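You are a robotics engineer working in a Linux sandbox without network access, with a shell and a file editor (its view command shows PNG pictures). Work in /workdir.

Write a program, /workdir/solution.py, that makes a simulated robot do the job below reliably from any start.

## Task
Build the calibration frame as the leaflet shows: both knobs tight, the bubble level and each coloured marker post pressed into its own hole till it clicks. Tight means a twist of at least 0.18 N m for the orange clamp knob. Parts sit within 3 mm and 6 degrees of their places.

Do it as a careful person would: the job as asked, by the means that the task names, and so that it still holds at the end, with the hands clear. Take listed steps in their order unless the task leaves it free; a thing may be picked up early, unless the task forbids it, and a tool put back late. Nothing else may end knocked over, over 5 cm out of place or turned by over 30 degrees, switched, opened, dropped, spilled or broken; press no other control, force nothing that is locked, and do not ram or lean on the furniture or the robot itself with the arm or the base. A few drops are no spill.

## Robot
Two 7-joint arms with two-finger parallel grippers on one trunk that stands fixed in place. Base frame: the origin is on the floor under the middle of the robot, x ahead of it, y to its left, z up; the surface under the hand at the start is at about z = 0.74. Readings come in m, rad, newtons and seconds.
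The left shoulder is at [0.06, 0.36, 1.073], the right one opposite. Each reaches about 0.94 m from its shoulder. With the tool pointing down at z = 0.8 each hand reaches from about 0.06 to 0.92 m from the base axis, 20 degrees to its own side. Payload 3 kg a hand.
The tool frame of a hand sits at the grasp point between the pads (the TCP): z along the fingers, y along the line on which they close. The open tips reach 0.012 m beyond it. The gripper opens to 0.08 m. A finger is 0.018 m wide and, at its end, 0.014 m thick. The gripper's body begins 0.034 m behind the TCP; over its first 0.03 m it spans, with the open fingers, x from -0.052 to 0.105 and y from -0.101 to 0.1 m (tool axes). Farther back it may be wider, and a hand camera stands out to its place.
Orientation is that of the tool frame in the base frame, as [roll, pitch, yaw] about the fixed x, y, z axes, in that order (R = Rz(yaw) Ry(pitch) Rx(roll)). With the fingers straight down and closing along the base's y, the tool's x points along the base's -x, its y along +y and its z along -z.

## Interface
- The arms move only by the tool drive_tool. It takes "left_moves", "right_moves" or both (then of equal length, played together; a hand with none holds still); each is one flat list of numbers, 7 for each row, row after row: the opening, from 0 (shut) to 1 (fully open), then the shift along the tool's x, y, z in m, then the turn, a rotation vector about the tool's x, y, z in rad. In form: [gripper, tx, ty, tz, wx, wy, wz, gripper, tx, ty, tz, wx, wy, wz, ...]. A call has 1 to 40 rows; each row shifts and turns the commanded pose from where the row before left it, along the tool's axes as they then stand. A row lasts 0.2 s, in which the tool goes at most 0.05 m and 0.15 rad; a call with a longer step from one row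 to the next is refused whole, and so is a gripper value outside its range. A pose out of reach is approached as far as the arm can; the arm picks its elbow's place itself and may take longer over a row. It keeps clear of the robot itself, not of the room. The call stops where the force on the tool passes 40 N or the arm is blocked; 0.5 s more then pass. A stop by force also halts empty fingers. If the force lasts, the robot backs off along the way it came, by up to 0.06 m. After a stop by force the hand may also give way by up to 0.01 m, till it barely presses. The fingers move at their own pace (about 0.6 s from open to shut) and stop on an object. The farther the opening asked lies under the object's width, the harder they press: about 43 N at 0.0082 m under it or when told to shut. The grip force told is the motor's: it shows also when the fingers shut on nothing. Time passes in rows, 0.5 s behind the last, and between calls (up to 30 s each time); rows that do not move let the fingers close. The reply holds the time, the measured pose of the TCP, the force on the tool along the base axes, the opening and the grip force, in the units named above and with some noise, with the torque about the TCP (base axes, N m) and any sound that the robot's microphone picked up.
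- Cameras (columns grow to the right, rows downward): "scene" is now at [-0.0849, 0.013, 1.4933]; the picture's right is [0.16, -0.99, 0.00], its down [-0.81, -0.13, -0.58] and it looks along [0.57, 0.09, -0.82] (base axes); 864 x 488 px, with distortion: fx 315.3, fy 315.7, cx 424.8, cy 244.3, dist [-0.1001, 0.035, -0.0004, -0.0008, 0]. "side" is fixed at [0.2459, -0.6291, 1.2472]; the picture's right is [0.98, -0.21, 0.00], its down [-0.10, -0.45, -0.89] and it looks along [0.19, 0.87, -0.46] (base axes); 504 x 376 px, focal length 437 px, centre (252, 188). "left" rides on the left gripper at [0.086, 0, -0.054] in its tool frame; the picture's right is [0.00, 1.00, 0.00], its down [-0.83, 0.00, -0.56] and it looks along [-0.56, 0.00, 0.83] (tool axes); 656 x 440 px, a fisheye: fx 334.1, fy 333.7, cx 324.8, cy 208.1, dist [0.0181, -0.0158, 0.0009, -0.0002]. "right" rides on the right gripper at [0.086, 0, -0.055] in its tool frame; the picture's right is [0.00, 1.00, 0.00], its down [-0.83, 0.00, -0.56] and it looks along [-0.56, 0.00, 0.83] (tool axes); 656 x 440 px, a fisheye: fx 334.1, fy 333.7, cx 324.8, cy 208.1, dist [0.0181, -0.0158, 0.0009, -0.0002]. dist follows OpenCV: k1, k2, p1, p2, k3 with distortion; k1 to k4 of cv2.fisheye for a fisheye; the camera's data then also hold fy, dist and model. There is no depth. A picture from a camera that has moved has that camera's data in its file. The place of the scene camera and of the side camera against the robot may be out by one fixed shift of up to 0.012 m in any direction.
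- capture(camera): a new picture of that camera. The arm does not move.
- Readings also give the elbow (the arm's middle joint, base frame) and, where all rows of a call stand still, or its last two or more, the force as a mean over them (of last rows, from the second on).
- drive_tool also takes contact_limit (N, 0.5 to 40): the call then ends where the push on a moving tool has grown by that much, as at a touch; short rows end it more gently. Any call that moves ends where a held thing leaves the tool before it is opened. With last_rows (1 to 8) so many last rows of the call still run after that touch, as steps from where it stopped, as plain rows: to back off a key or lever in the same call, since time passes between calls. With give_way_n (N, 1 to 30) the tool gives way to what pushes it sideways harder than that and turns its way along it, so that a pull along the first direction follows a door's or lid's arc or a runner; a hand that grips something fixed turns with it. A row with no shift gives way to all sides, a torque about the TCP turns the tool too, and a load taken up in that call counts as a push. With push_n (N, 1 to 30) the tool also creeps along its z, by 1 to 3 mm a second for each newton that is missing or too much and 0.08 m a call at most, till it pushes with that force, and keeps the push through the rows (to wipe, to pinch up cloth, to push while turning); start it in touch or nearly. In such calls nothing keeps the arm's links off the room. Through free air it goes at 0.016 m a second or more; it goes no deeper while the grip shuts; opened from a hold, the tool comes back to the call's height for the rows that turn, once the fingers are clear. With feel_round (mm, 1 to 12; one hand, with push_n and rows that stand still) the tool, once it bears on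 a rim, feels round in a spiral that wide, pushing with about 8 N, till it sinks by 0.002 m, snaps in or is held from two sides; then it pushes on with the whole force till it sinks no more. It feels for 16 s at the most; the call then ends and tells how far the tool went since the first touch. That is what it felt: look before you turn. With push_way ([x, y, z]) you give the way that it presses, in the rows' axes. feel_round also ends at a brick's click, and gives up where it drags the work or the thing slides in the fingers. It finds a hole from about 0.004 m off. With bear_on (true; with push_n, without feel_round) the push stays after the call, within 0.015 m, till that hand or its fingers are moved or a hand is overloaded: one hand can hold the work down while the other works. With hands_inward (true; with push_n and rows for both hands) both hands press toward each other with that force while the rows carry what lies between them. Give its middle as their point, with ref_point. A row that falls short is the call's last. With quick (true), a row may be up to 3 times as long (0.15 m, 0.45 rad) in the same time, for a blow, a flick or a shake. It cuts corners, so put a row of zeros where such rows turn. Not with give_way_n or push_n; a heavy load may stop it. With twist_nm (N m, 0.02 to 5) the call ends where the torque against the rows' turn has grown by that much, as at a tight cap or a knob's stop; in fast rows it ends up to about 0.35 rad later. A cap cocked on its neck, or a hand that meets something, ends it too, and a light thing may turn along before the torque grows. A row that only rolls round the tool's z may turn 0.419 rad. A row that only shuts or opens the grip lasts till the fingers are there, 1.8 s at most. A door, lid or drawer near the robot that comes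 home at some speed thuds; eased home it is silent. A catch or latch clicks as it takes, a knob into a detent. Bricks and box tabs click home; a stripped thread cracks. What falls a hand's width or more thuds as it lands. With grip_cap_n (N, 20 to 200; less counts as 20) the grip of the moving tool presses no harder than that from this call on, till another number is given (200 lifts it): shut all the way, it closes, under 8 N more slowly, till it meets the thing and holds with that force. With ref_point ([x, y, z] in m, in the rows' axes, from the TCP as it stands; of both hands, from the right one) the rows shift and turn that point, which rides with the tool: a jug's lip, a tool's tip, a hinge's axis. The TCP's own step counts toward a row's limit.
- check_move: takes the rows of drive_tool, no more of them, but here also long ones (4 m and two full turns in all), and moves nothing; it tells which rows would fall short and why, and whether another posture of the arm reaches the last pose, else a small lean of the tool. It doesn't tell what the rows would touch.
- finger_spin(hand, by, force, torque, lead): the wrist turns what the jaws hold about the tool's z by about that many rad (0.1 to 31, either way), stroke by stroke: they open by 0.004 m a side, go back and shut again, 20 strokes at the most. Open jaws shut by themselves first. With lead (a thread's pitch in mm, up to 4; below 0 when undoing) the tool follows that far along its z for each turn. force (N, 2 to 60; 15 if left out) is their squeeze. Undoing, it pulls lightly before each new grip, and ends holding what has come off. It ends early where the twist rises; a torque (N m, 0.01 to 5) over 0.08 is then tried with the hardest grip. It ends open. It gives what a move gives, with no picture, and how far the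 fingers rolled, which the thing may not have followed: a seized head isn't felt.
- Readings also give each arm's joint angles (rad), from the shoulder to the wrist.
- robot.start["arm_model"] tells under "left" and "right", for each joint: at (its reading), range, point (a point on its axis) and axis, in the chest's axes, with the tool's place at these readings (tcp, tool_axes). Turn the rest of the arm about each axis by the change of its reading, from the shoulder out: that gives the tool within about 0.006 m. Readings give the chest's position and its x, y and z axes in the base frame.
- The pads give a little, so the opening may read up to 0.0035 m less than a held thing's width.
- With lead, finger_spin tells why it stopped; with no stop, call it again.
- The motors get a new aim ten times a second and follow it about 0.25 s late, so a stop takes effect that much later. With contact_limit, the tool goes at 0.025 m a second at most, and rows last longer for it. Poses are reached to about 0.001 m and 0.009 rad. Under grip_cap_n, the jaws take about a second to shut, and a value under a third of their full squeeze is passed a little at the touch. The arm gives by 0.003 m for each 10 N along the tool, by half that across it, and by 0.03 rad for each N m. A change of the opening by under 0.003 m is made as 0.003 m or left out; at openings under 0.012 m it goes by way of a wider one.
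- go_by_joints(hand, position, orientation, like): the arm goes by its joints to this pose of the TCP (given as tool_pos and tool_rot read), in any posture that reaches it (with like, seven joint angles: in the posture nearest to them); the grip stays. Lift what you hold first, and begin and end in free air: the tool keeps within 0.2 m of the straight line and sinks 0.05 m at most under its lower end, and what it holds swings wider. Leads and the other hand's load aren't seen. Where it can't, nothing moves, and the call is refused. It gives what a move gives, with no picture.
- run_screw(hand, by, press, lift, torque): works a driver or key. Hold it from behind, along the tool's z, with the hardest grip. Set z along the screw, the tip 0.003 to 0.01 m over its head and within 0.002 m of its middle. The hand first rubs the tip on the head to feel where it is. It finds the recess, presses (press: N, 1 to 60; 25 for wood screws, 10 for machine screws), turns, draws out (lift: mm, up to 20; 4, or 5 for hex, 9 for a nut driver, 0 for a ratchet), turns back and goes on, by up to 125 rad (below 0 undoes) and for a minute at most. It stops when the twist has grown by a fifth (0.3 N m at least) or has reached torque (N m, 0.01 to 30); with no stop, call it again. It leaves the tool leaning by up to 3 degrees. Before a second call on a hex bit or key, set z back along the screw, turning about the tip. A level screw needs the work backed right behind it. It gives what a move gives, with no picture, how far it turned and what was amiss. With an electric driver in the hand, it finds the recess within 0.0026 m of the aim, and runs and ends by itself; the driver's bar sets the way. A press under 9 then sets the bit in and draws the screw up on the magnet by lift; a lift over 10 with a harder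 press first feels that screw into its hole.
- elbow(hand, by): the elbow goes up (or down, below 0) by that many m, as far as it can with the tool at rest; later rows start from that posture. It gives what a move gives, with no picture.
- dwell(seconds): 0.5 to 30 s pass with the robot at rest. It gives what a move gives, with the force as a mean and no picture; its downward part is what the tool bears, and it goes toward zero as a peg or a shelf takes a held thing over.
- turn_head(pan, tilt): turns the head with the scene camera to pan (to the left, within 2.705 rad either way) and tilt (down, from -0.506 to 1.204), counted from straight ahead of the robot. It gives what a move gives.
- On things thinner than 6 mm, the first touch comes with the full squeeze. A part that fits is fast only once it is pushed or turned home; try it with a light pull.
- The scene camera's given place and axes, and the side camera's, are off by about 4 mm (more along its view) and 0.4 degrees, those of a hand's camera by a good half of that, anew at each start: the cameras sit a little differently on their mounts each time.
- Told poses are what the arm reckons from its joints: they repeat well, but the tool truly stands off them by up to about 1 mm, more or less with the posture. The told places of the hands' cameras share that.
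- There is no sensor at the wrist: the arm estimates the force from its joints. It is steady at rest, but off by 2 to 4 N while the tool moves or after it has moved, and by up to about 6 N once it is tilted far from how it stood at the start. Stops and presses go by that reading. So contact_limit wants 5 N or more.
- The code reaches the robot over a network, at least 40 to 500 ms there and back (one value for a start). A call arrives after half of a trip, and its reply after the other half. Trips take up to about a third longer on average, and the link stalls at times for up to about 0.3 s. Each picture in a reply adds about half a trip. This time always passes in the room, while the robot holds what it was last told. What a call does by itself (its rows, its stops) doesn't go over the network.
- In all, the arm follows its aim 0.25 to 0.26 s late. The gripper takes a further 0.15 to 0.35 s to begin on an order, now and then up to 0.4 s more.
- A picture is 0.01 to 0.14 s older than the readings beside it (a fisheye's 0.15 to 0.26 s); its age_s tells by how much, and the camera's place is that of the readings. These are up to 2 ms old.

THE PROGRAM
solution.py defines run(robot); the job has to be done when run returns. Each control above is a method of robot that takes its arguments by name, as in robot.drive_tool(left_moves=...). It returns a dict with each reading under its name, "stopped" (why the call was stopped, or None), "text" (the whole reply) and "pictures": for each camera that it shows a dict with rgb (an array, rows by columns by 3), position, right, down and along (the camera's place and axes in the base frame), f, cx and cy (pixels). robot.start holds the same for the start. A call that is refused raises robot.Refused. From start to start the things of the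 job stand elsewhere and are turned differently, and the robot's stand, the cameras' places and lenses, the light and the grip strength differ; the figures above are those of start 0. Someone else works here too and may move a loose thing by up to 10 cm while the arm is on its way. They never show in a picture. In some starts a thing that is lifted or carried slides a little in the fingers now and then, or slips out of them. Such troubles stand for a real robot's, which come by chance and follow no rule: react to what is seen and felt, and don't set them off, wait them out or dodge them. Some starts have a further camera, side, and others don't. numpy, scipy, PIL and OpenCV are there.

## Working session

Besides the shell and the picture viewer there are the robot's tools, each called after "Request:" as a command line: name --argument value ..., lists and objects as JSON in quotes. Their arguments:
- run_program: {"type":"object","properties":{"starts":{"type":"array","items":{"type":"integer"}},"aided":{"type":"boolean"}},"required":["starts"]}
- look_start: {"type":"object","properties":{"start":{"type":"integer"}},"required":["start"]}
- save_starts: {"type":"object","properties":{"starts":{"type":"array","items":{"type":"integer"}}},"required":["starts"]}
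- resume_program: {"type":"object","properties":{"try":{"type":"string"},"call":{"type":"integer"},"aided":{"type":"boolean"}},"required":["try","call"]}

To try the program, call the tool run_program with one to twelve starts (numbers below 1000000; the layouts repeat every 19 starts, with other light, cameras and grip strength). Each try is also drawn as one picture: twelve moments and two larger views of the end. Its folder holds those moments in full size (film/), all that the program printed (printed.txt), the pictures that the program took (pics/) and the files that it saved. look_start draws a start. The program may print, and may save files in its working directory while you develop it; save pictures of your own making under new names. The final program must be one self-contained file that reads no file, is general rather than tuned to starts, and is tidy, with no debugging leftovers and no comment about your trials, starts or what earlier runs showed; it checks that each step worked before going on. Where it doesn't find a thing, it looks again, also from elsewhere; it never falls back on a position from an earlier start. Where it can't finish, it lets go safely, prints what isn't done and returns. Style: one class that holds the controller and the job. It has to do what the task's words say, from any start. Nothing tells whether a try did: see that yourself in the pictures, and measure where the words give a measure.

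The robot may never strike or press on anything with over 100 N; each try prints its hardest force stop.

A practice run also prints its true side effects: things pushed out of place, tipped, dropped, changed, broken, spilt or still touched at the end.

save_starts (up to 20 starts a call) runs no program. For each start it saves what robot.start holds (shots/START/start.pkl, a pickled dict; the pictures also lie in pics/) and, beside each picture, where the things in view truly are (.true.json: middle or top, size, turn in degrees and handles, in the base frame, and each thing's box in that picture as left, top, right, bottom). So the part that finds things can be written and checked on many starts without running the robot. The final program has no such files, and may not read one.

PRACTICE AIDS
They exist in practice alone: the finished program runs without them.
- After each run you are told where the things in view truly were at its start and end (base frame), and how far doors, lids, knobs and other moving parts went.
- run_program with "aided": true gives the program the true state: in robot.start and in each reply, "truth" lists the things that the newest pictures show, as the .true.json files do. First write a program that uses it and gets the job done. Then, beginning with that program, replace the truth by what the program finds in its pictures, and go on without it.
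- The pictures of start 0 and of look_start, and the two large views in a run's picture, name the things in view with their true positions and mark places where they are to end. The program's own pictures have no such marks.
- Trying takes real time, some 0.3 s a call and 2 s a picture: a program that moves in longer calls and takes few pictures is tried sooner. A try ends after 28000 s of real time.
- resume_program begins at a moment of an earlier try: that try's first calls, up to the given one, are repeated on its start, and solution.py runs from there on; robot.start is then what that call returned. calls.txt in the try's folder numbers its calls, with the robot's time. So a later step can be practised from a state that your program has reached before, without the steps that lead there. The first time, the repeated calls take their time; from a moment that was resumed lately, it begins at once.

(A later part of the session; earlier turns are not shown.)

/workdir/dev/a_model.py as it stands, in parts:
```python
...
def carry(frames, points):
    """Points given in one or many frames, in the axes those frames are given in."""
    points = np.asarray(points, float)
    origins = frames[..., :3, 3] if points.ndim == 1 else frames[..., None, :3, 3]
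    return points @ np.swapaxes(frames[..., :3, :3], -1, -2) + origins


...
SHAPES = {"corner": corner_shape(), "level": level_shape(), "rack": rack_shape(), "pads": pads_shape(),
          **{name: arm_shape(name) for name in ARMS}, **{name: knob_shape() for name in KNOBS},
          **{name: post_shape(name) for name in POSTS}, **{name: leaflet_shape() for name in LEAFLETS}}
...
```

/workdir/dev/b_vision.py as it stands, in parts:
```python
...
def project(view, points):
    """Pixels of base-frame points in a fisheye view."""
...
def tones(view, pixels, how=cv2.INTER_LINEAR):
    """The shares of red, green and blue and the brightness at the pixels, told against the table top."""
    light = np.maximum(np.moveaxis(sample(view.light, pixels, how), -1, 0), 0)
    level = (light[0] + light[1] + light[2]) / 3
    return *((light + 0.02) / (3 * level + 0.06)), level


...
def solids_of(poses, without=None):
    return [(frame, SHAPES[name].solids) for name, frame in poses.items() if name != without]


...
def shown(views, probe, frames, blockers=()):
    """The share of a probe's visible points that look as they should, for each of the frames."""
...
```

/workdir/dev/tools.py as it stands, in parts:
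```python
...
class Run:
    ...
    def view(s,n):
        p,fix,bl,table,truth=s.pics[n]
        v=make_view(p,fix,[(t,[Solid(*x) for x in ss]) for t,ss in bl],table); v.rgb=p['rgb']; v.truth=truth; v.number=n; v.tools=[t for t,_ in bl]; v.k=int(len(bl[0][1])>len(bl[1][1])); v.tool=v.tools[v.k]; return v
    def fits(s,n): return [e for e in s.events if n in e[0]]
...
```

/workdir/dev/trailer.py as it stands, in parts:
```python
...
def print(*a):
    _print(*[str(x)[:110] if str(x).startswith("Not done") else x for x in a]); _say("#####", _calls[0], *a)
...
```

```bash
cd /workdir; for d in runs/02[0-9]_* runs/03*; do [ -f $d/log.txt ] && echo "$d $(tail -1 $d/printed.txt | cut -c1-80) $(grep -c 'slipped out' $d/log.txt)"; done; cat dev/s.py dev/v.py dev/z.py
```

```text
runs/021_start0 calls 587 pics 112 sim 990 real 929 asides 11 2
runs/022_start1 calls 579 pics 55 sim 852 real 1437 asides 2 0
runs/022_start2 calls 579 pics 54 sim 858 real 1405 asides 2 0
runs/022_start4 calls 602 pics 57 sim 1014 real 1617 asides 2 0
runs/022_start5 calls 639 pics 57 sim 1042 real 1727 asides 3 0
runs/023_start2 calls 563 pics 65 sim 1004 real 1240 cpu 88 asides 3 0
runs/023_start3 calls 553 pics 67 sim 971 real 1189 cpu 90 asides 4 0
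runs/023_start6 calls 737 pics 69 sim 1469 real 1901 cpu 89 asides 3 0
runs/023_start7 calls 520 pics 50 sim 1026 real 1456 cpu 101 asides 0 2
runs/023_start8 calls 547 pics 65 sim 989 real 1198 cpu 92 asides 3 0
runs/023_start9 calls 153 pics 27 sim 282 real 320 cpu 76 asides 0 2
runs/026_start0 calls 1127 pics 157 sim 2023 real 2531 cpu 221 asides 6 1
runs/026_start10 calls 592 pics 64 sim 1042 real 1556 cpu 80 asides 2 0
runs/026_start11 calls 790 pics 94 sim 1327 real 1829 cpu 128 asides 3 2
runs/026_start2 calls 836 pics 126 sim 1530 real 2141 cpu 194 asides 3 0
runs/026_start3 calls 658 pics 70 sim 987 real 1561 cpu 85 asides 3 0
runs/026_start5 calls 1247 pics 164 sim 2262 real 2772 cpu 211 asides 5 1
runs/026_start6 calls 888 pics 106 sim 1572 real 2015 cpu 122 asides 4 2
runs/026_start7 calls 685 pics 78 sim 1154 real 1729 cpu 100 asides 0 1
runs/026_start9 calls 931 pics 110 sim 1450 real 1965 cpu 131 asides 5 1
runs/027_start2 calls 231 pics 23 sim 973 real 301 cpu 45 asides 6 0
runs/028_start2 calls 357 pics 48 sim 1119 real 430 cpu 54 asides 0 0
runs/029_start2 calls 68 pics 17 sim 759 real 154 cpu 35 asides 0 0
runs/030_start3 calls 124 pics 12 sim 551 real 432 cpu 39 asides 0 0
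runs/031_start2 calls 268 pics 13 sim 716 real 852 cpu 39 asides 0 0
runs/032_start2 calls 223 pics 13 sim 769 real 1207 cpu 45 asides 0 0
runs/033_start1 calls 714 pics 71 sim 1175 real 1643 cpu 80 asides 1 0
runs/033_start12 calls 920 pics 105 sim 1903 real 2393 cpu 129 asides 1 0
runs/033_start13 calls 331 pics 75 sim 769 real 736 cpu 191 asides 7 1
runs/033_start14 calls 758 pics 84 sim 1297 real 1708 cpu 103 asides 3 0
runs/033_start15 calls 719 pics 83 sim 1223 real 1703 cpu 101 asides 2 1
runs/033_start16 calls 764 pics 84 sim 1417 real 2020 cpu 101 asides 1 0
runs/033_start4 calls 672 pics 72 sim 1280 real 1728 cpu 78 asides 1 0
runs/033_start8 calls 623 pics 68 sim 1063 real 1564 cpu 76 asides 1 0
# states: TAG first last
exec(open('/workdir/dev/tools.py').read())
S=pickle.load(open('/workdir/runs/%s/states.pkl'%sys.argv[1],'rb')); a,b=int(sys.argv[2]),int(sys.argv[3])
for n,name,k,r in S:
    if a<=n<=b:
        h='left' if 'left_moves' in k or k.get('hand')=='left' else 'right'
        mv=np.array(k.get(h+'_moves',[0]*7)).reshape(-1,7)
        R=Rotation.from_euler('xyz',r[h+'_tool_rot']).as_matrix()
        print(n,name[:5],h[0],'rows',len(mv),'sum',(mv[:,1:4].sum(0)*1000).round(0),np.degrees(mv[:,4:].sum(0)).round(0),'->',(np.array(r[h+'_tool_pos'])*1000).round(0),'z',R[:,2].round(2),'x',R[:,0].round(2),'F',r[h+'_ft_force'],'o',r[h+'_opening'],(r['stopped'] or '')[:70],r[h+'_joint angles'] if len(sys.argv)>4 else '')
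exec(open('/workdir/dev/tools.py').read())
ims=[]
for a in sys.argv[1:]:
    if '_' in a: r=Run(a)
    else: ims.append(cv2.resize(r.im(int(a),1.5),None,fx=0.8,fy=0.8,interpolation=cv2.INTER_AREA))
sheet(ims,2,'v')
# zoom on a post's pin: TAG n n n ...
exec(open('/workdir/dev/tools.py').read())
ims=[]
for a in sys.argv[1:]:
    if '_' in a: r=Run(a); continue
    n=int(a); v=r.view(n); b=r.best(n); name=[x for x in b if x in POSTS][0]; k=4
    im=draw(v,[(x,y[1]) for x,y in b.items()],k)
    F=b[name][1]; sz=np.array(v.size[::-1])
    for P,c in ((carry(F,0.0028*spokes(16)),(0,255,255)),):
        for u in project(v,P): cv2.circle(im,tuple(int(x) for x in (sz-0.5-u)*k),1,c,-1)
    u=((sz-project(v,carry(F,0.015*EZ)))*k).astype(int); u[1]=np.clip(u[1],220,im.shape[0]-260)
    im=np.ascontiguousarray(im[u[1]-220:u[1]+260,u[0]-160:u[0]+160]); cv2.putText(im,'p%d'%n,(5,25),0,0.8,(255,255,0),2); ims.append(im)
    tr=[x for x in v.truth if name.split()[0] in x['name'] and 'post' in x['name']]
    if tr: print(n,name,'fit mid',(carry(F,POSTS[name][2]/2*EZ)*1000).round(1),'tilt %.1f'%np.degrees(np.arccos(F[2,2])),'truth',tr[0]['centre'],tr[0]['tilt'],'tool',show(v.tool)[:3],v.tool[:2,0].round(2))
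sheet(ims,5,'v')
```

```bash
cd /workdir; for d in 021_start0 023_start7 023_start9 026_start0 026_start11 026_start5 026_start6 026_start7 026_start9 033_start15; do echo "== $d"; grep -B4 "slipped out" runs/$d/log.txt | grep -v "^ *fit p\|^--" | cut -c1-150; done
```

```text
== 021_start0
433 697s  set_aside(long arm)
433 697s   take(long arm,plan(2.1 left left w0.026))
433 697s   put_down(<[620.0, 380.0, 740.0] y180 t0>)
   ! 435 ['stopped in row 2 (left hand): the held thing left the tool']
##### 435 Setback: the long arm slipped out of the fingers.
543   lower(left,0.7673,0.0050) -> -0.0000  z=27.3 F=[0.1, 0.1, 0.0] o=39.6 g=0.0
545  close_on(left,<[541.5, 379.2, 767.3] y180 t0>,.) -> None  z=27.7 F=[-0.5, 0.3, 1.2] o=25.5 g=43.0
546 906s fit_held(long arm)
   ! 547 ['stopped in row 2 (left hand): the held thing left the tool']
##### 547 Setback: the long arm slipped out of the fingers.
== 023_start7
46   lower(left,0.7666,0.0050) -> -0.0003  z=26.3 F=[0.9, 1.4, 2.4] o=51.1 g=0.5
48  close_on(left,<[632.8, 92.3, 766.6] y-141 t0>,.) -> None  z=26.4 F=[1.3, 0.5, 3.6] o=37.8 g=27.8
49 109s put_down(<[590.0, 150.0, 740.0] y-60 t0>)
   ! 50 ['stopped in row 6 (left hand): the held thing left the tool']
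##### 50 Setback: the corner slipped out of the fingers.
143   lower(left,0.7675,0.0050) -> -0.0009  z=26.6 F=[0.7, 0.4, 0.4] o=39.7 g=0.1
145  close_on(left,<[607.4, 257.1, 767.5] y-176 t0>,.) -> None  z=27.0 F=[0.6, 1.0, -0.8] o=25.6 g=27.6
   ! 146 ['stopped in row 4 (left hand): the held thing left the tool']
##### 146 Setback: the short arm slipped out of the fingers.
== 023_start9
49 104s put_down(<[680.0, -0.0, 740.0] y120 t0>)
   ! 50 ['stopped in row 4 (left hand): the held thing left the tool']
##### 50 Setback: the left hand was stopped on its way.
50 105s free_hands()
##### 51 Setback: the corner slipped out of the fingers.
143   lower(left,0.7671,0.0050) -> -0.0006  z=26.5 F=[0.5, 0.8, 0.4] o=39.7 g=0.2
144  close_on(left,<[681.2, 363.0, 767.1] y116 t0>,.) -> None  z=26.6 F=[0.8, 0.8, 0.1] o=25.8 g=26.8
145 271s fit_held(short arm)
   ! 147 ['stopped in row 6 (left hand): the held thing left the tool']
##### 147 Setback: the short arm slipped out of the fingers.
== 026_start0
   ! 47 ['stopped in row 1 (left hand): the force on the tool passed its limit at 40 N (the readings are from after the stop)']
47  close_on(left,<[434.2, 72.5, 766.8] y116 t0>,.) -> None  z=26.2 F=[-4.7, 2.2, 1.8] o=37.7 g=43.5
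48 78s put_down(<[560.0, 15.0, 740.0] y105 t0>)
   ! 49 ['stopped in row 7 (left hand): the held thing left the tool']
##### 49 Setback: the corner slipped out of the fingers.
== 026_start11
72   lower(left,0.7667,0.0050) -> 0.0004  z=27.1 F=[-1.2, 0.0, -1.5] o=51.0 g=0.1
74  close_on(left,<[717.0, 161.0, 766.7] y49 t0>,.) -> None  z=27.3 F=[-0.6, -0.4, -1.2] o=37.9 g=24.9
   ! 75 ['stopped in row 4 (left hand): the held thing left the tool']
##### 75 Setback: the corner slipped out of the fingers.
123   lower(left,0.7666,0.0050) -> 0.0004  z=27.0 F=[-1.3, -1.1, -1.3] o=51.0 g=0.0
125  close_on(left,<[718.7, 159.5, 766.6] y49 t0>,.) -> None  z=27.3 F=[-0.9, -0.4, -1.3] o=37.9 g=25.0
   ! 126 ['stopped in row 4 (left hand): the held thing left the tool']
##### 126 Setback: the corner slipped out of the fingers.
== 026_start5
66   lower(left,0.7672,0.0050) -> 0.0007  z=27.9 F=[-0.7, -0.7, 0.3] o=39.8 g=0.1
68  close_on(left,<[561.4, 386.6, 767.2] y-6 t0>,.) -> None  z=27.6 F=[-0.7, -1.8, 0.7] o=25.8 g=29.9
69 123s fit_held(long arm)
   ! 70 ['stopped in row 2 (left hand): the held thing left the tool']
##### 70 Setback: the long arm slipped out of the fingers.
== 026_start6
      held p46 green post 0.72 [0.8, -1.0, 0.8] [0.3, 7.7, -0.0]
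457     measure_load(.,.) -> 0.0128 
471 912s   put_down(<[720.0, -60.0, 746.8] y45 t87>)
   ! 472 ['stopped in row 13 (right hand): the held thing left the tool']
##### 472 Setback: the green post slipped out of the fingers.
      held p73 yellow post 0.59 [-0.2, 0.0, -1.4] [0.0, 1.5, -0.0]
677     measure_load(.,.) -> 0.0026 
689 1259s   put_down(<[720.0, -100.0, 746.9] y45 t88>)
   ! 690 ['stopped in row 8 (right hand): the held thing left the tool']
##### 690 Setback: the yellow post slipped out of the fingers.
== 026_start7
93   lower(left,0.7671,0.0050) -> -0.0005  z=26.6 F=[0.1, 0.1, 0.5] o=39.7 g=0.1
94  close_on(left,<[607.1, 256.6, 767.1] y-176 t0>,.) -> None  z=26.6 F=[0.3, 0.3, 0.5] o=25.6 g=28.1
95 178s fit_held(short arm)
   ! 96 ['stopped in row 2 (left hand): the held thing left the tool']
##### 96 Setback: the short arm slipped out of the fingers.
== 026_start9
64   lower(left,0.7697,0.0050) -> 0.0003  z=30.0 F=[-0.1, 0.5, 0.0] o=39.8 g=0.1
66  close_on(left,<[843.5, 221.5, 769.7] y-148 t25>,.) -> None  z=29.7 F=[0.3, 0.3, 0.1] o=25.8 g=27.4
67 138s fit_held(long arm)
   ! 69 ['heard: thud', 'stopped in row 14 (left hand): the held thing left the tool']
##### 69 Setback: the long arm slipped out of the fingers.
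== 033_start15
348    lower(right,0.7554,0.0050) -> 0.0002  z=15.6 F=[-0.8, -1.5, -2.3] o=32.6 g=0.1
349   close_on(right,<[571.1, -204.6, 755.4] y-89 t15>,.) -> None  z=15.6 F=[-0.8, -1.5, -2.4] o=17.5 g=27.0
350 725s  put_down(<[420.0, 120.0, 746.8] y-90 t87>,plan(2.1 right right w0.019))
   ! 352 ['heard: thud', 'stopped in row 8 (right hand): the held thing left the tool']
##### 352 Setback: the green post slipped out of the fingers.
```

```bash
cd /workdir; python dev/s.py 033_start16 196 213 | cut -c1-230; echo; python dev/s.py 033_start12 250 260 | cut -c1-230
```

```text
196 drive l rows 5 sum [ 0.  0. -0.] [  0.   0. -60.] -> [541. 107. 782.] z [ 0.   -0.01 -1.  ] x [-0.72  0.69 -0.01] F [-0.6, 2.0, 0.2] o 0.0356  
197 drive l rows 40 sum [0. 0. 0.] [ 0.  0. -0.] -> [541. 107. 782.] z [ 0.   -0.01 -1.  ] x [-0.72  0.69 -0.  ] F [0.0, 0.4, -1.0] o 0.0356  
198 drive l rows 5 sum [0. 0. 4.] [ 0.  0. 60.] -> [540. 107. 780.] z [ 0. -0. -1.] x [ 0.24  0.97 -0.  ] F [-4.8, 1.5, 4.7] o 0.027  
199 drive l rows 5 sum [ 0.  0. -4.] [  0.   0. -60.] -> [542. 107. 782.] z [-0. -0. -1.] x [-0.73  0.69 -0.  ] F [-0.6, 1.9, -0.1] o 0.0351  
200 drive l rows 1 sum [0. 0. 0.] [0. 0. 0.] -> [542. 106. 782.] z [ 0.  0. -1.] x [-0.72  0.7   0.  ] F [-1.0, 2.1, 0.4] o 0.0268  
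201 drive l rows 8 sum [0. 0. 0.] [ 0.  0. 60.] -> [542. 106. 782.] z [ 0.  0. -1.] x [-0.7   0.71  0.  ] F [-1.1, 1.8, 0.4] o 0.0265 stopped in row 2 (left hand): the torque grew by the amount asked; the 
202 drive l rows 1 sum [0. 0. 0.] [0. 0. 0.] -> [542. 106. 782.] z [ 0.  0. -1.] x [-0.7   0.71  0.  ] F [-1.5, 1.9, 0.4] o 0.0354  
203 drive l rows 1 sum [1. 0. 0.] [ 0. -0. -1.] -> [542. 108. 782.] z [ 0.   -0.01 -1.  ] x [-0.72  0.69 -0.01] F [-1.8, 1.6, 0.3] o 0.0354  
204 drive l rows 1 sum [-0. -1.  0.] [-0.  0.  0.] -> [541. 107. 782.] z [ 0.   -0.01 -1.  ] x [-0.72  0.69 -0.01] F [-2.0, 1.2, 0.5] o 0.0354  
205 drive l rows 1 sum [-0.  1. -0.] [-0.  0.  0.] -> [542. 108. 782.] z [ 0.01  0.   -1.  ] x [-0.72  0.7  -0.  ] F [-1.4, 0.8, 0.5] o 0.0354  
206 drive l rows 1 sum [-0. -0.  0.] [ 1. -0. -0.] -> [541. 107. 781.] z [ 0. -0. -1.] x [-0.72  0.69 -0.  ] F [-1.5, 0.8, 0.3] o 0.0354  
207 drive l rows 1 sum [-0.  1. -1.] [-0. -0.  0.] -> [542. 107. 783.] z [ 0. -0. -1.] x [-0.72  0.69 -0.  ] F [-1.0, 0.9, 0.6] o 0.0354  
208 drive l rows 1 sum [ 1. -1.  1.] [-0. -0.  0.] -> [541. 107. 782.] z [ 0. -0. -1.] x [-0.72  0.69 -0.  ] F [-1.0, 0.8, 0.5] o 0.0354  
209 drive l rows 1 sum [-0.  0. -0.] [-0. -0.  0.] -> [541. 107. 783.] z [ 0. -0. -1.] x [-0.71  0.7  -0.  ] F [-1.3, 0.8, -0.2] o 0.0354  
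210 drive l rows 40 sum [0. 0. 0.] [ 0.  0. -0.] -> [540. 106. 781.] z [-0. -0. -1.] x [-0.16  0.99 -0.  ] F [-1.2, 1.3, -0.2] o 0.027 stopped in row 16 (left hand): the force on the tool passed its limit  
211 drive l rows 1 sum [0. 0. 0.] [0. 0. 0.] -> [540. 106. 781.] z [-0. -0. -1.] x [-0.15  0.99 -0.  ] F [-0.9, 0.8, -0.5] o 0.0411  
212 drive l rows 5 sum [ -0.  -0. -40.] [0. 0. 0.] -> [540. 107. 821.] z [-0. -0. -1.] x [-0.15  0.99 -0.  ] F [-1.7, 1.2, -0.3] o 0.0411  
213 drive r rows 1 sum [0. 0. 0.] [0. 0. 0.] -> [462. -35. 771.] z [ 0.21  0.37 -0.9 ] x [-0.43 -0.79 -0.43] F [-0.2, -0.3, 2.6] o 0.0395  

250 drive r rows 1 sum [0. 0. 0.] [0. 0. 0.] -> [476.  20. 781.] z [ 0. -0. -1.] x [ 0.49 -0.87  0.  ] F [-2.6, -2.4, 1.9] o 0.027  
251 drive r rows 40 sum [0. 0. 0.] [ 0.  0. -0.] -> [477.  19. 782.] z [ 0. -0. -1.] x [ 0.49 -0.87  0.  ] F [0.0, -1.8, 3.8] o 0.0353  
252 drive r rows 40 sum [0. 0. 0.] [ 0.  0. -0.] -> [477.  20. 782.] z [ 0.  0. -1.] x [ 0.49 -0.87  0.  ] F [0.4, -0.4, 1.9] o 0.0353  
253 drive r rows 40 sum [0. 0. 0.] [ 0.  0. -0.] -> [476.  20. 782.] z [ 0.  0. -1.] x [ 0.49 -0.87  0.  ] F [0.7, -0.8, 1.4] o 0.0349  
254 drive r rows 40 sum [0. 0. 0.] [ 0.  0. -0.] -> [476.  20. 782.] z [ 0.   -0.01 -1.  ] x [ 0.5  -0.87  0.01] F [-1.2, -1.3, 1.1] o 0.0349  
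255 drive r rows 40 sum [0. 0. 0.] [ 0.  0. -0.] -> [476.  20. 782.] z [ 0. -0. -1.] x [ 0.49 -0.87  0.  ] F [2.0, -0.4, 2.6] o 0.0356  
256 drive r rows 40 sum [0. 0. 0.] [ 0.  0. -0.] -> [476.  20. 782.] z [-0. -0. -1.] x [ 0.49 -0.87  0.  ] F [1.3, -1.5, 0.7] o 0.0356  
257 drive r rows 5 sum [0. 0. 0.] [ 0.  0. 60.] -> [476.  20. 782.] z [-0. -0. -1.] x [-0.52 -0.86  0.  ] F [-2.1, -2.2, 2.2] o 0.0266  
258 drive r rows 5 sum [ 0.  0. -0.] [  0.   0. -60.] -> [476.  20. 782.] z [ 0. -0. -1.] x [ 0.49 -0.87  0.  ] F [-0.8, -0.8, 1.2] o 0.0356  
259 drive r rows 1 sum [ 0. -0. -1.] [ 0. -0.  0.] -> [476.  20. 782.] z [ 0.   -0.01 -1.  ] x [ 0.49 -0.87  0.  ] F [-0.6, -0.1, 1.6] o 0.0266 stopped in row 1 (right hand): the force on the tool changed by as muc 
260 drive l rows 1 sum [0. 0. 0.] [0. 0. 0.] -> [549. 249. 771.] z [ 0.   -0.42 -0.91] x [ 0.02  0.91 -0.42] F [-1.1, -1.1, 0.9] o 0.0396  
```

```bash
cd /workdir; grep -n "white post" runs/033_start12/log.txt | head -3; awk '/fit_held\(white post/{c++} c==1' runs/033_start12/log.txt | head -48 | cut -c1-170
```

```text
191:621 1399s take(white post,plan(0.5 right right w0.008))
195:635 1424s fit_held(white post)
196:      held p65 white post 0.62 [0.0, -0.2, -0.3] [0.0, 0.1, -0.0]
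635 1424s fit_held(white post)
      held p65 white post 0.62 [0.0, -0.2, -0.3] [0.0, 0.1, -0.0]
640  measure_load(.) -> 0.0005 
      fit p65 long a 0.50 [0.2, 0.0, 0.0] [-0.0, 0.0, 0.0]
      fit p65 long a 0.48 [-6.2, -3.0, -0.0] [0.0, -0.0, 4.7]
      fit p65 long a 0.50 [0.2, -6.0, -0.0] [0.0, 0.0, 0.0]
      fit p65 long a 0.50 [5.6, -3.0, -0.0] [0.0, 0.0, -0.5]
      fit p65 long a 0.50 [5.5, 3.0, 0.0] [0.0, 0.0, -0.2]
      fit p65 long a 0.50 [0.2, 6.0, 0.0] [-0.0, 0.0, 0.0]
      fit p65 long a 0.48 [-6.2, 3.0, 0.0] [-0.0, -0.0, 4.7]
      pin p66 white post 0.51 [0.1, 0.3, -0.1] at [0.2, 0.1, 53.6] tilt 0.2 0
      fit p66 long a 0.59 [0.1, 0.1, 0.0] [-0.0, 0.0, 0.0]
      fit p66 long a 0.51 [-6.5, -3.0, -0.0] [-0.0, -0.0, 5.0]
      fit p66 long a 0.62 [0.2, -0.0, 0.0] [-0.0, 0.0, -0.0]
651  lower(right,0.8101) -> 0.0115  z=81.6 F=[0.7, -1.5, 0.6] o=7.2 g=33.0
      pin p67 white post 0.64 [0.2, -0.2, 0.4] at [-1.2, 0.0, 56.1] tilt 0.5 1
      fit p67 long a 0.50 [-0.1, -5.9, -0.0] [0.0, -0.0, -0.0]
      fit p67 long a 0.33 [-0.7, -3.3, -0.0] [0.0, -0.0, 1.6]
      fit p67 long a 0.61 [0.2, -0.0, 0.0] [0.0, 0.0, -0.0]
662  lower(right,0.8125) -> 0.0091  z=81.6 F=[0.9, -1.2, 2.5] o=7.2 g=33.1
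      pin p68 white post 0.76 [0.1, -0.1, 0.4] at [-0.8, -0.1, 56.0] tilt 0.6 0
      fit p68 long a 0.64 [-0.1, 4.0, 0.0] [-0.0, -0.0, -0.0]
673  lower(right,0.8125) -> 0.0090  z=81.5 F=[1.2, -0.9, 0.6] o=7.2 g=33.1
      pin p69 white post 0.75 [-0.2, -0.0, 0.1] at [-0.6, -0.1, 55.6] tilt 0.1 0
      fit p69 long a 0.62 [0.2, 2.2, 0.0] [-0.0, 0.0, -0.0]
684  lower(right,0.8121) -> 0.0093  z=81.4 F=[1.1, 0.0, 1.5] o=7.2 g=32.8
      pin p70 white post 0.59 [-0.1, -0.0, 0.4] at [-0.5, -0.1, 55.8] tilt 0.1 1
      fit p70 long a 0.34 [0.1, 0.7, 0.0] [-0.0, 0.0, 0.1]
      fit p70 long a 0.29 [-0.5, -3.0, -0.0] [0.0, -0.0, 1.7]
      fit p70 long a 0.53 [0.2, -0.0, 0.0] [-0.0, 0.0, 0.0]
      fit p70 long a 0.31 [0.5, -2.9, -0.0] [0.0, -0.0, -1.4]
      fit p70 long a 0.31 [0.4, 3.0, 0.0] [-0.0, -0.0, -1.3]
      fit p70 long a 0.34 [0.1, 6.6, 0.0] [-0.0, 0.0, 0.1]
      fit p70 long a 0.29 [-0.4, 2.9, 0.0] [-0.0, -0.0, 1.7]
694  lower(right,0.8123) -> 0.0092  z=81.5 F=[1.2, -1.7, 0.7] o=7.2 g=32.8
      pin p71 white post 0.74 [-0.1, -0.2, -0.4] at [-0.4, -0.3, 55.1] tilt 0.2 1
      fit p71 long a 0.45 [0.1, -5.4, -0.0] [0.0, 0.0, -0.0]
      fit p71 long a 0.26 [-0.4, 1.1, 0.0] [0.0, -0.0, 1.8]
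      fit p71 long a 0.62 [0.4, -0.0, 0.0] [-0.0, 0.0, -0.0]
705  lower(right,0.8116) -> 0.0096  z=81.2 F=[0.4, -0.4, 2.4] o=7.2 g=33.0
      pin p72 white post 0.78 [0.2, 0.3, 0.0] at [-0.3, -0.1, 55.2] tilt 0.3 1
      fit p72 long a 0.54 [-0.3, 0.0, 0.0] [-0.0, 0.0, 0.0]
      fit p72 long a 0.24 [-0.7, 0.2, -0.0] [0.0, -0.0, 1.5]
      fit p72 long a 0.48 [-0.1, 0.0, 0.0] [-0.0, 0.0, 0.0]
      fit p72 long a 0.27 [5.0, -0.4, -0.0] [-0.0, 0.0, -3.6]
      fit p72 long a 0.25 [4.4, -0.4, -0.0] [-0.0, 0.0, -3.6]
      fit p72 long a 0.40 [-0.6, -5.7, 0.0] [-0.0, 0.0, 0.0]
      fit p72 long a 0.28 [-0.9, 0.7, 0.0] [-0.0, -0.0, 0.8]
```

```bash
cd /workdir; python dev/v.py 033_start12 65 66 68 70
```

```text
(no output)
```

View /workdir/pics/v.png

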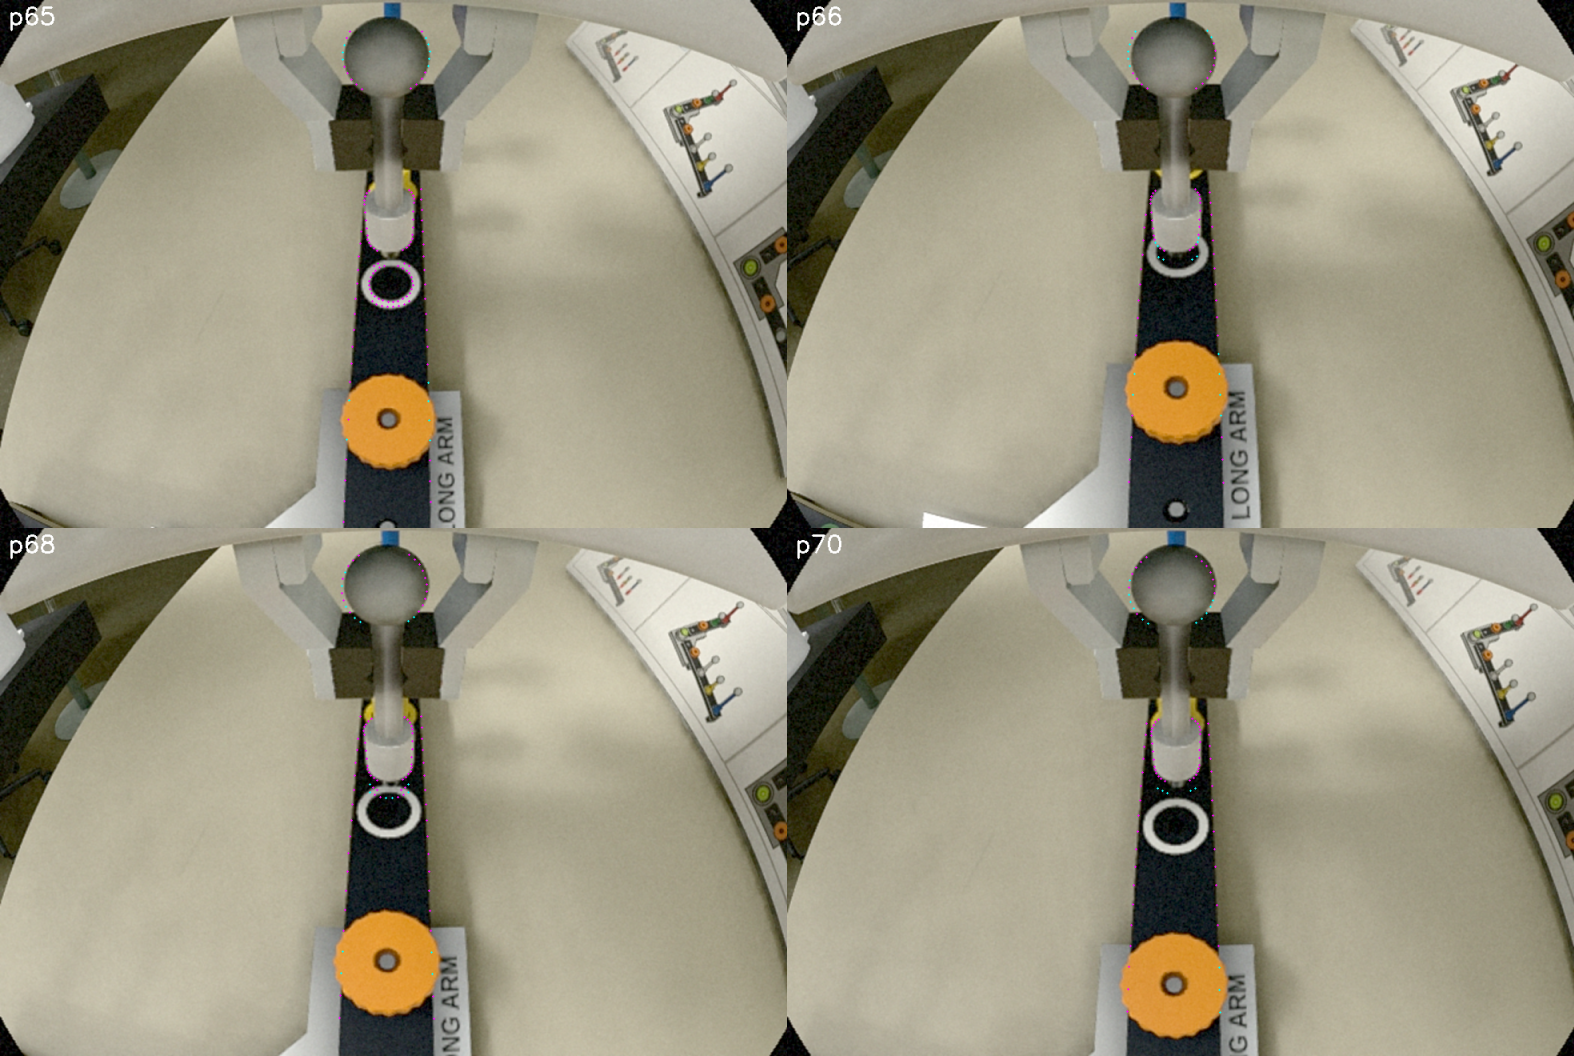

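```bash
cd /workdir; grep -B4 "white post does not show" runs/033_start1/log.txt | cut -c1-150; grep -A3 "confirm(white" runs/033_*/log.txt | grep "white " | grep fit| cut -c1-120; grep -B12 -A3 "neither hand" runs/033_start14/log.txt | cut -c1-170
```

```text
670  press(right,24) -> None  z=71.1 F=[2.1, -2.7, 9.4] o=7.3 g=31.6
672 1112s  confirm(white post,right)
      fit p60 long a 0.74 [0.0, -0.2, -0.0] [0.0, 0.0, 0.0]
      fit p60 white  0.05 [0.2, -0.2, 0.0] [0.0, 0.0, 0.0]
##### 674 Setback: the white post does not show on its seat.
runs/033_start1/log.txt-      fit p60 white  0.05 [0.2, -0.2, 0.0] [0.0, 0.0, 0.0]
runs/033_start12/log.txt-      fit p94 white  0.59 [-0.4, 0.4, -0.0] [-0.0, 0.0, -0.0]
runs/033_start14/log.txt-      fit p73 white  0.60 [-0.1, 0.1, -0.0] [-0.0, -0.0, -0.0]
runs/033_start15/log.txt-      fit p72 white  0.71 [-0.4, 0.4, -0.0] [-0.0, -0.0, 0.0]
runs/033_start16/log.txt-      fit p73 white  0.54 [0.3, -0.7, -0.0] [0.0, 0.0, -0.0]
runs/033_start4/log.txt-      fit p61 white  0.68 [-0.2, 0.5, 0.0] [0.0, 0.0, 0.0]
runs/033_start8/log.txt-      fit p57 white  0.60 [-0.4, -0.0, -0.0] [-0.0, -0.0, 0.0]
      fit p12 long a 0.64 [1.0, -0.4, -0.0] [-0.0, 0.0, 0.1]
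67   lower(left,0.7679,0.0050) -> -0.0002  z=27.7 F=[0.0, 1.3, -0.4] o=39.8 g=0.0
69  close_on(left,<[703.1, 223.3, 767.9] y95 t0>,.) -> None  z=27.6 F=[1.2, 1.0, 0.1] o=25.6 g=35.8
70 134s fit_held(long arm)
      held p13 long arm 0.66 [0.2, 1.1, -0.1] [-0.0, 0.3, -0.0]
74  measure_load(.) -> 0.0015 
      fit p13 corner 0.86 [0.7, 0.5, -0.0] [0.0, -0.0, 0.2]
79  lower(left,0.7667) -> 0.0012  z=27.9 F=[0.9, 0.1, -1.7] o=25.6 g=36.2
81 150s  confirm(long arm,left)
      fit p14 corner+long a 0.81 [0.1, -0.3, -0.1] [0.0, -0.1, 0.2]
      fit p14 long a 0.76 [-0.1, 0.2, 0.1] [-0.0, -0.0, 0.2]
83 152s set_aside(short arm)
##### 83 Setback: neither hand can move the short arm.
83 152s free_hands()
86 156s survey()
123 215s take(short arm,plan(0.0 left left w0.026))
```

```bash
cd /workdir; python dev/v.py 033_start1 60 033_start14 14 ; python - <<'E'
exec(open('dev/tools.py').read())
r=Run('033_start1'); v=r.view(60); e=[e for e in r.fits(60) if 'white post' in e[1]][0]
T=e[5][1]['white post']
print([round(float(shown([v],p,T[None],solids_of(e[2],'white post'))[0]),2) for p in SHAPES['white post'].probes])
for p in SHAPES['white post'].probes: print(p.colour,np.round(np.array(tones(v,project(v,carry(T,p.points[:,0]))[None])),2)[:,0])
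E
```

```text
[0.42, 0.03, 0.8]
white [[0.28 0.32 0.41 0.39 0.37 0.4 ]
 [0.31 0.33 0.37 0.35 0.35 0.36]
 [0.4  0.36 0.22 0.26 0.29 0.24]
 [0.54 0.47 0.2  0.33 0.41 0.22]]
grey [[0.34 0.32 0.35 0.33]
 [0.34 0.35 0.35 0.33]
 [0.32 0.33 0.3  0.33]
 [0.17 0.12 0.12 0.24]]
grey [[0.36 0.34 0.38 0.34 0.34 0.29]
 [0.35 0.33 0.35 0.33 0.33 0.31]
 [0.29 0.33 0.27 0.33 0.33 0.4 ]
 [0.53 0.78 0.19 0.   0.   0.5 ]]
```

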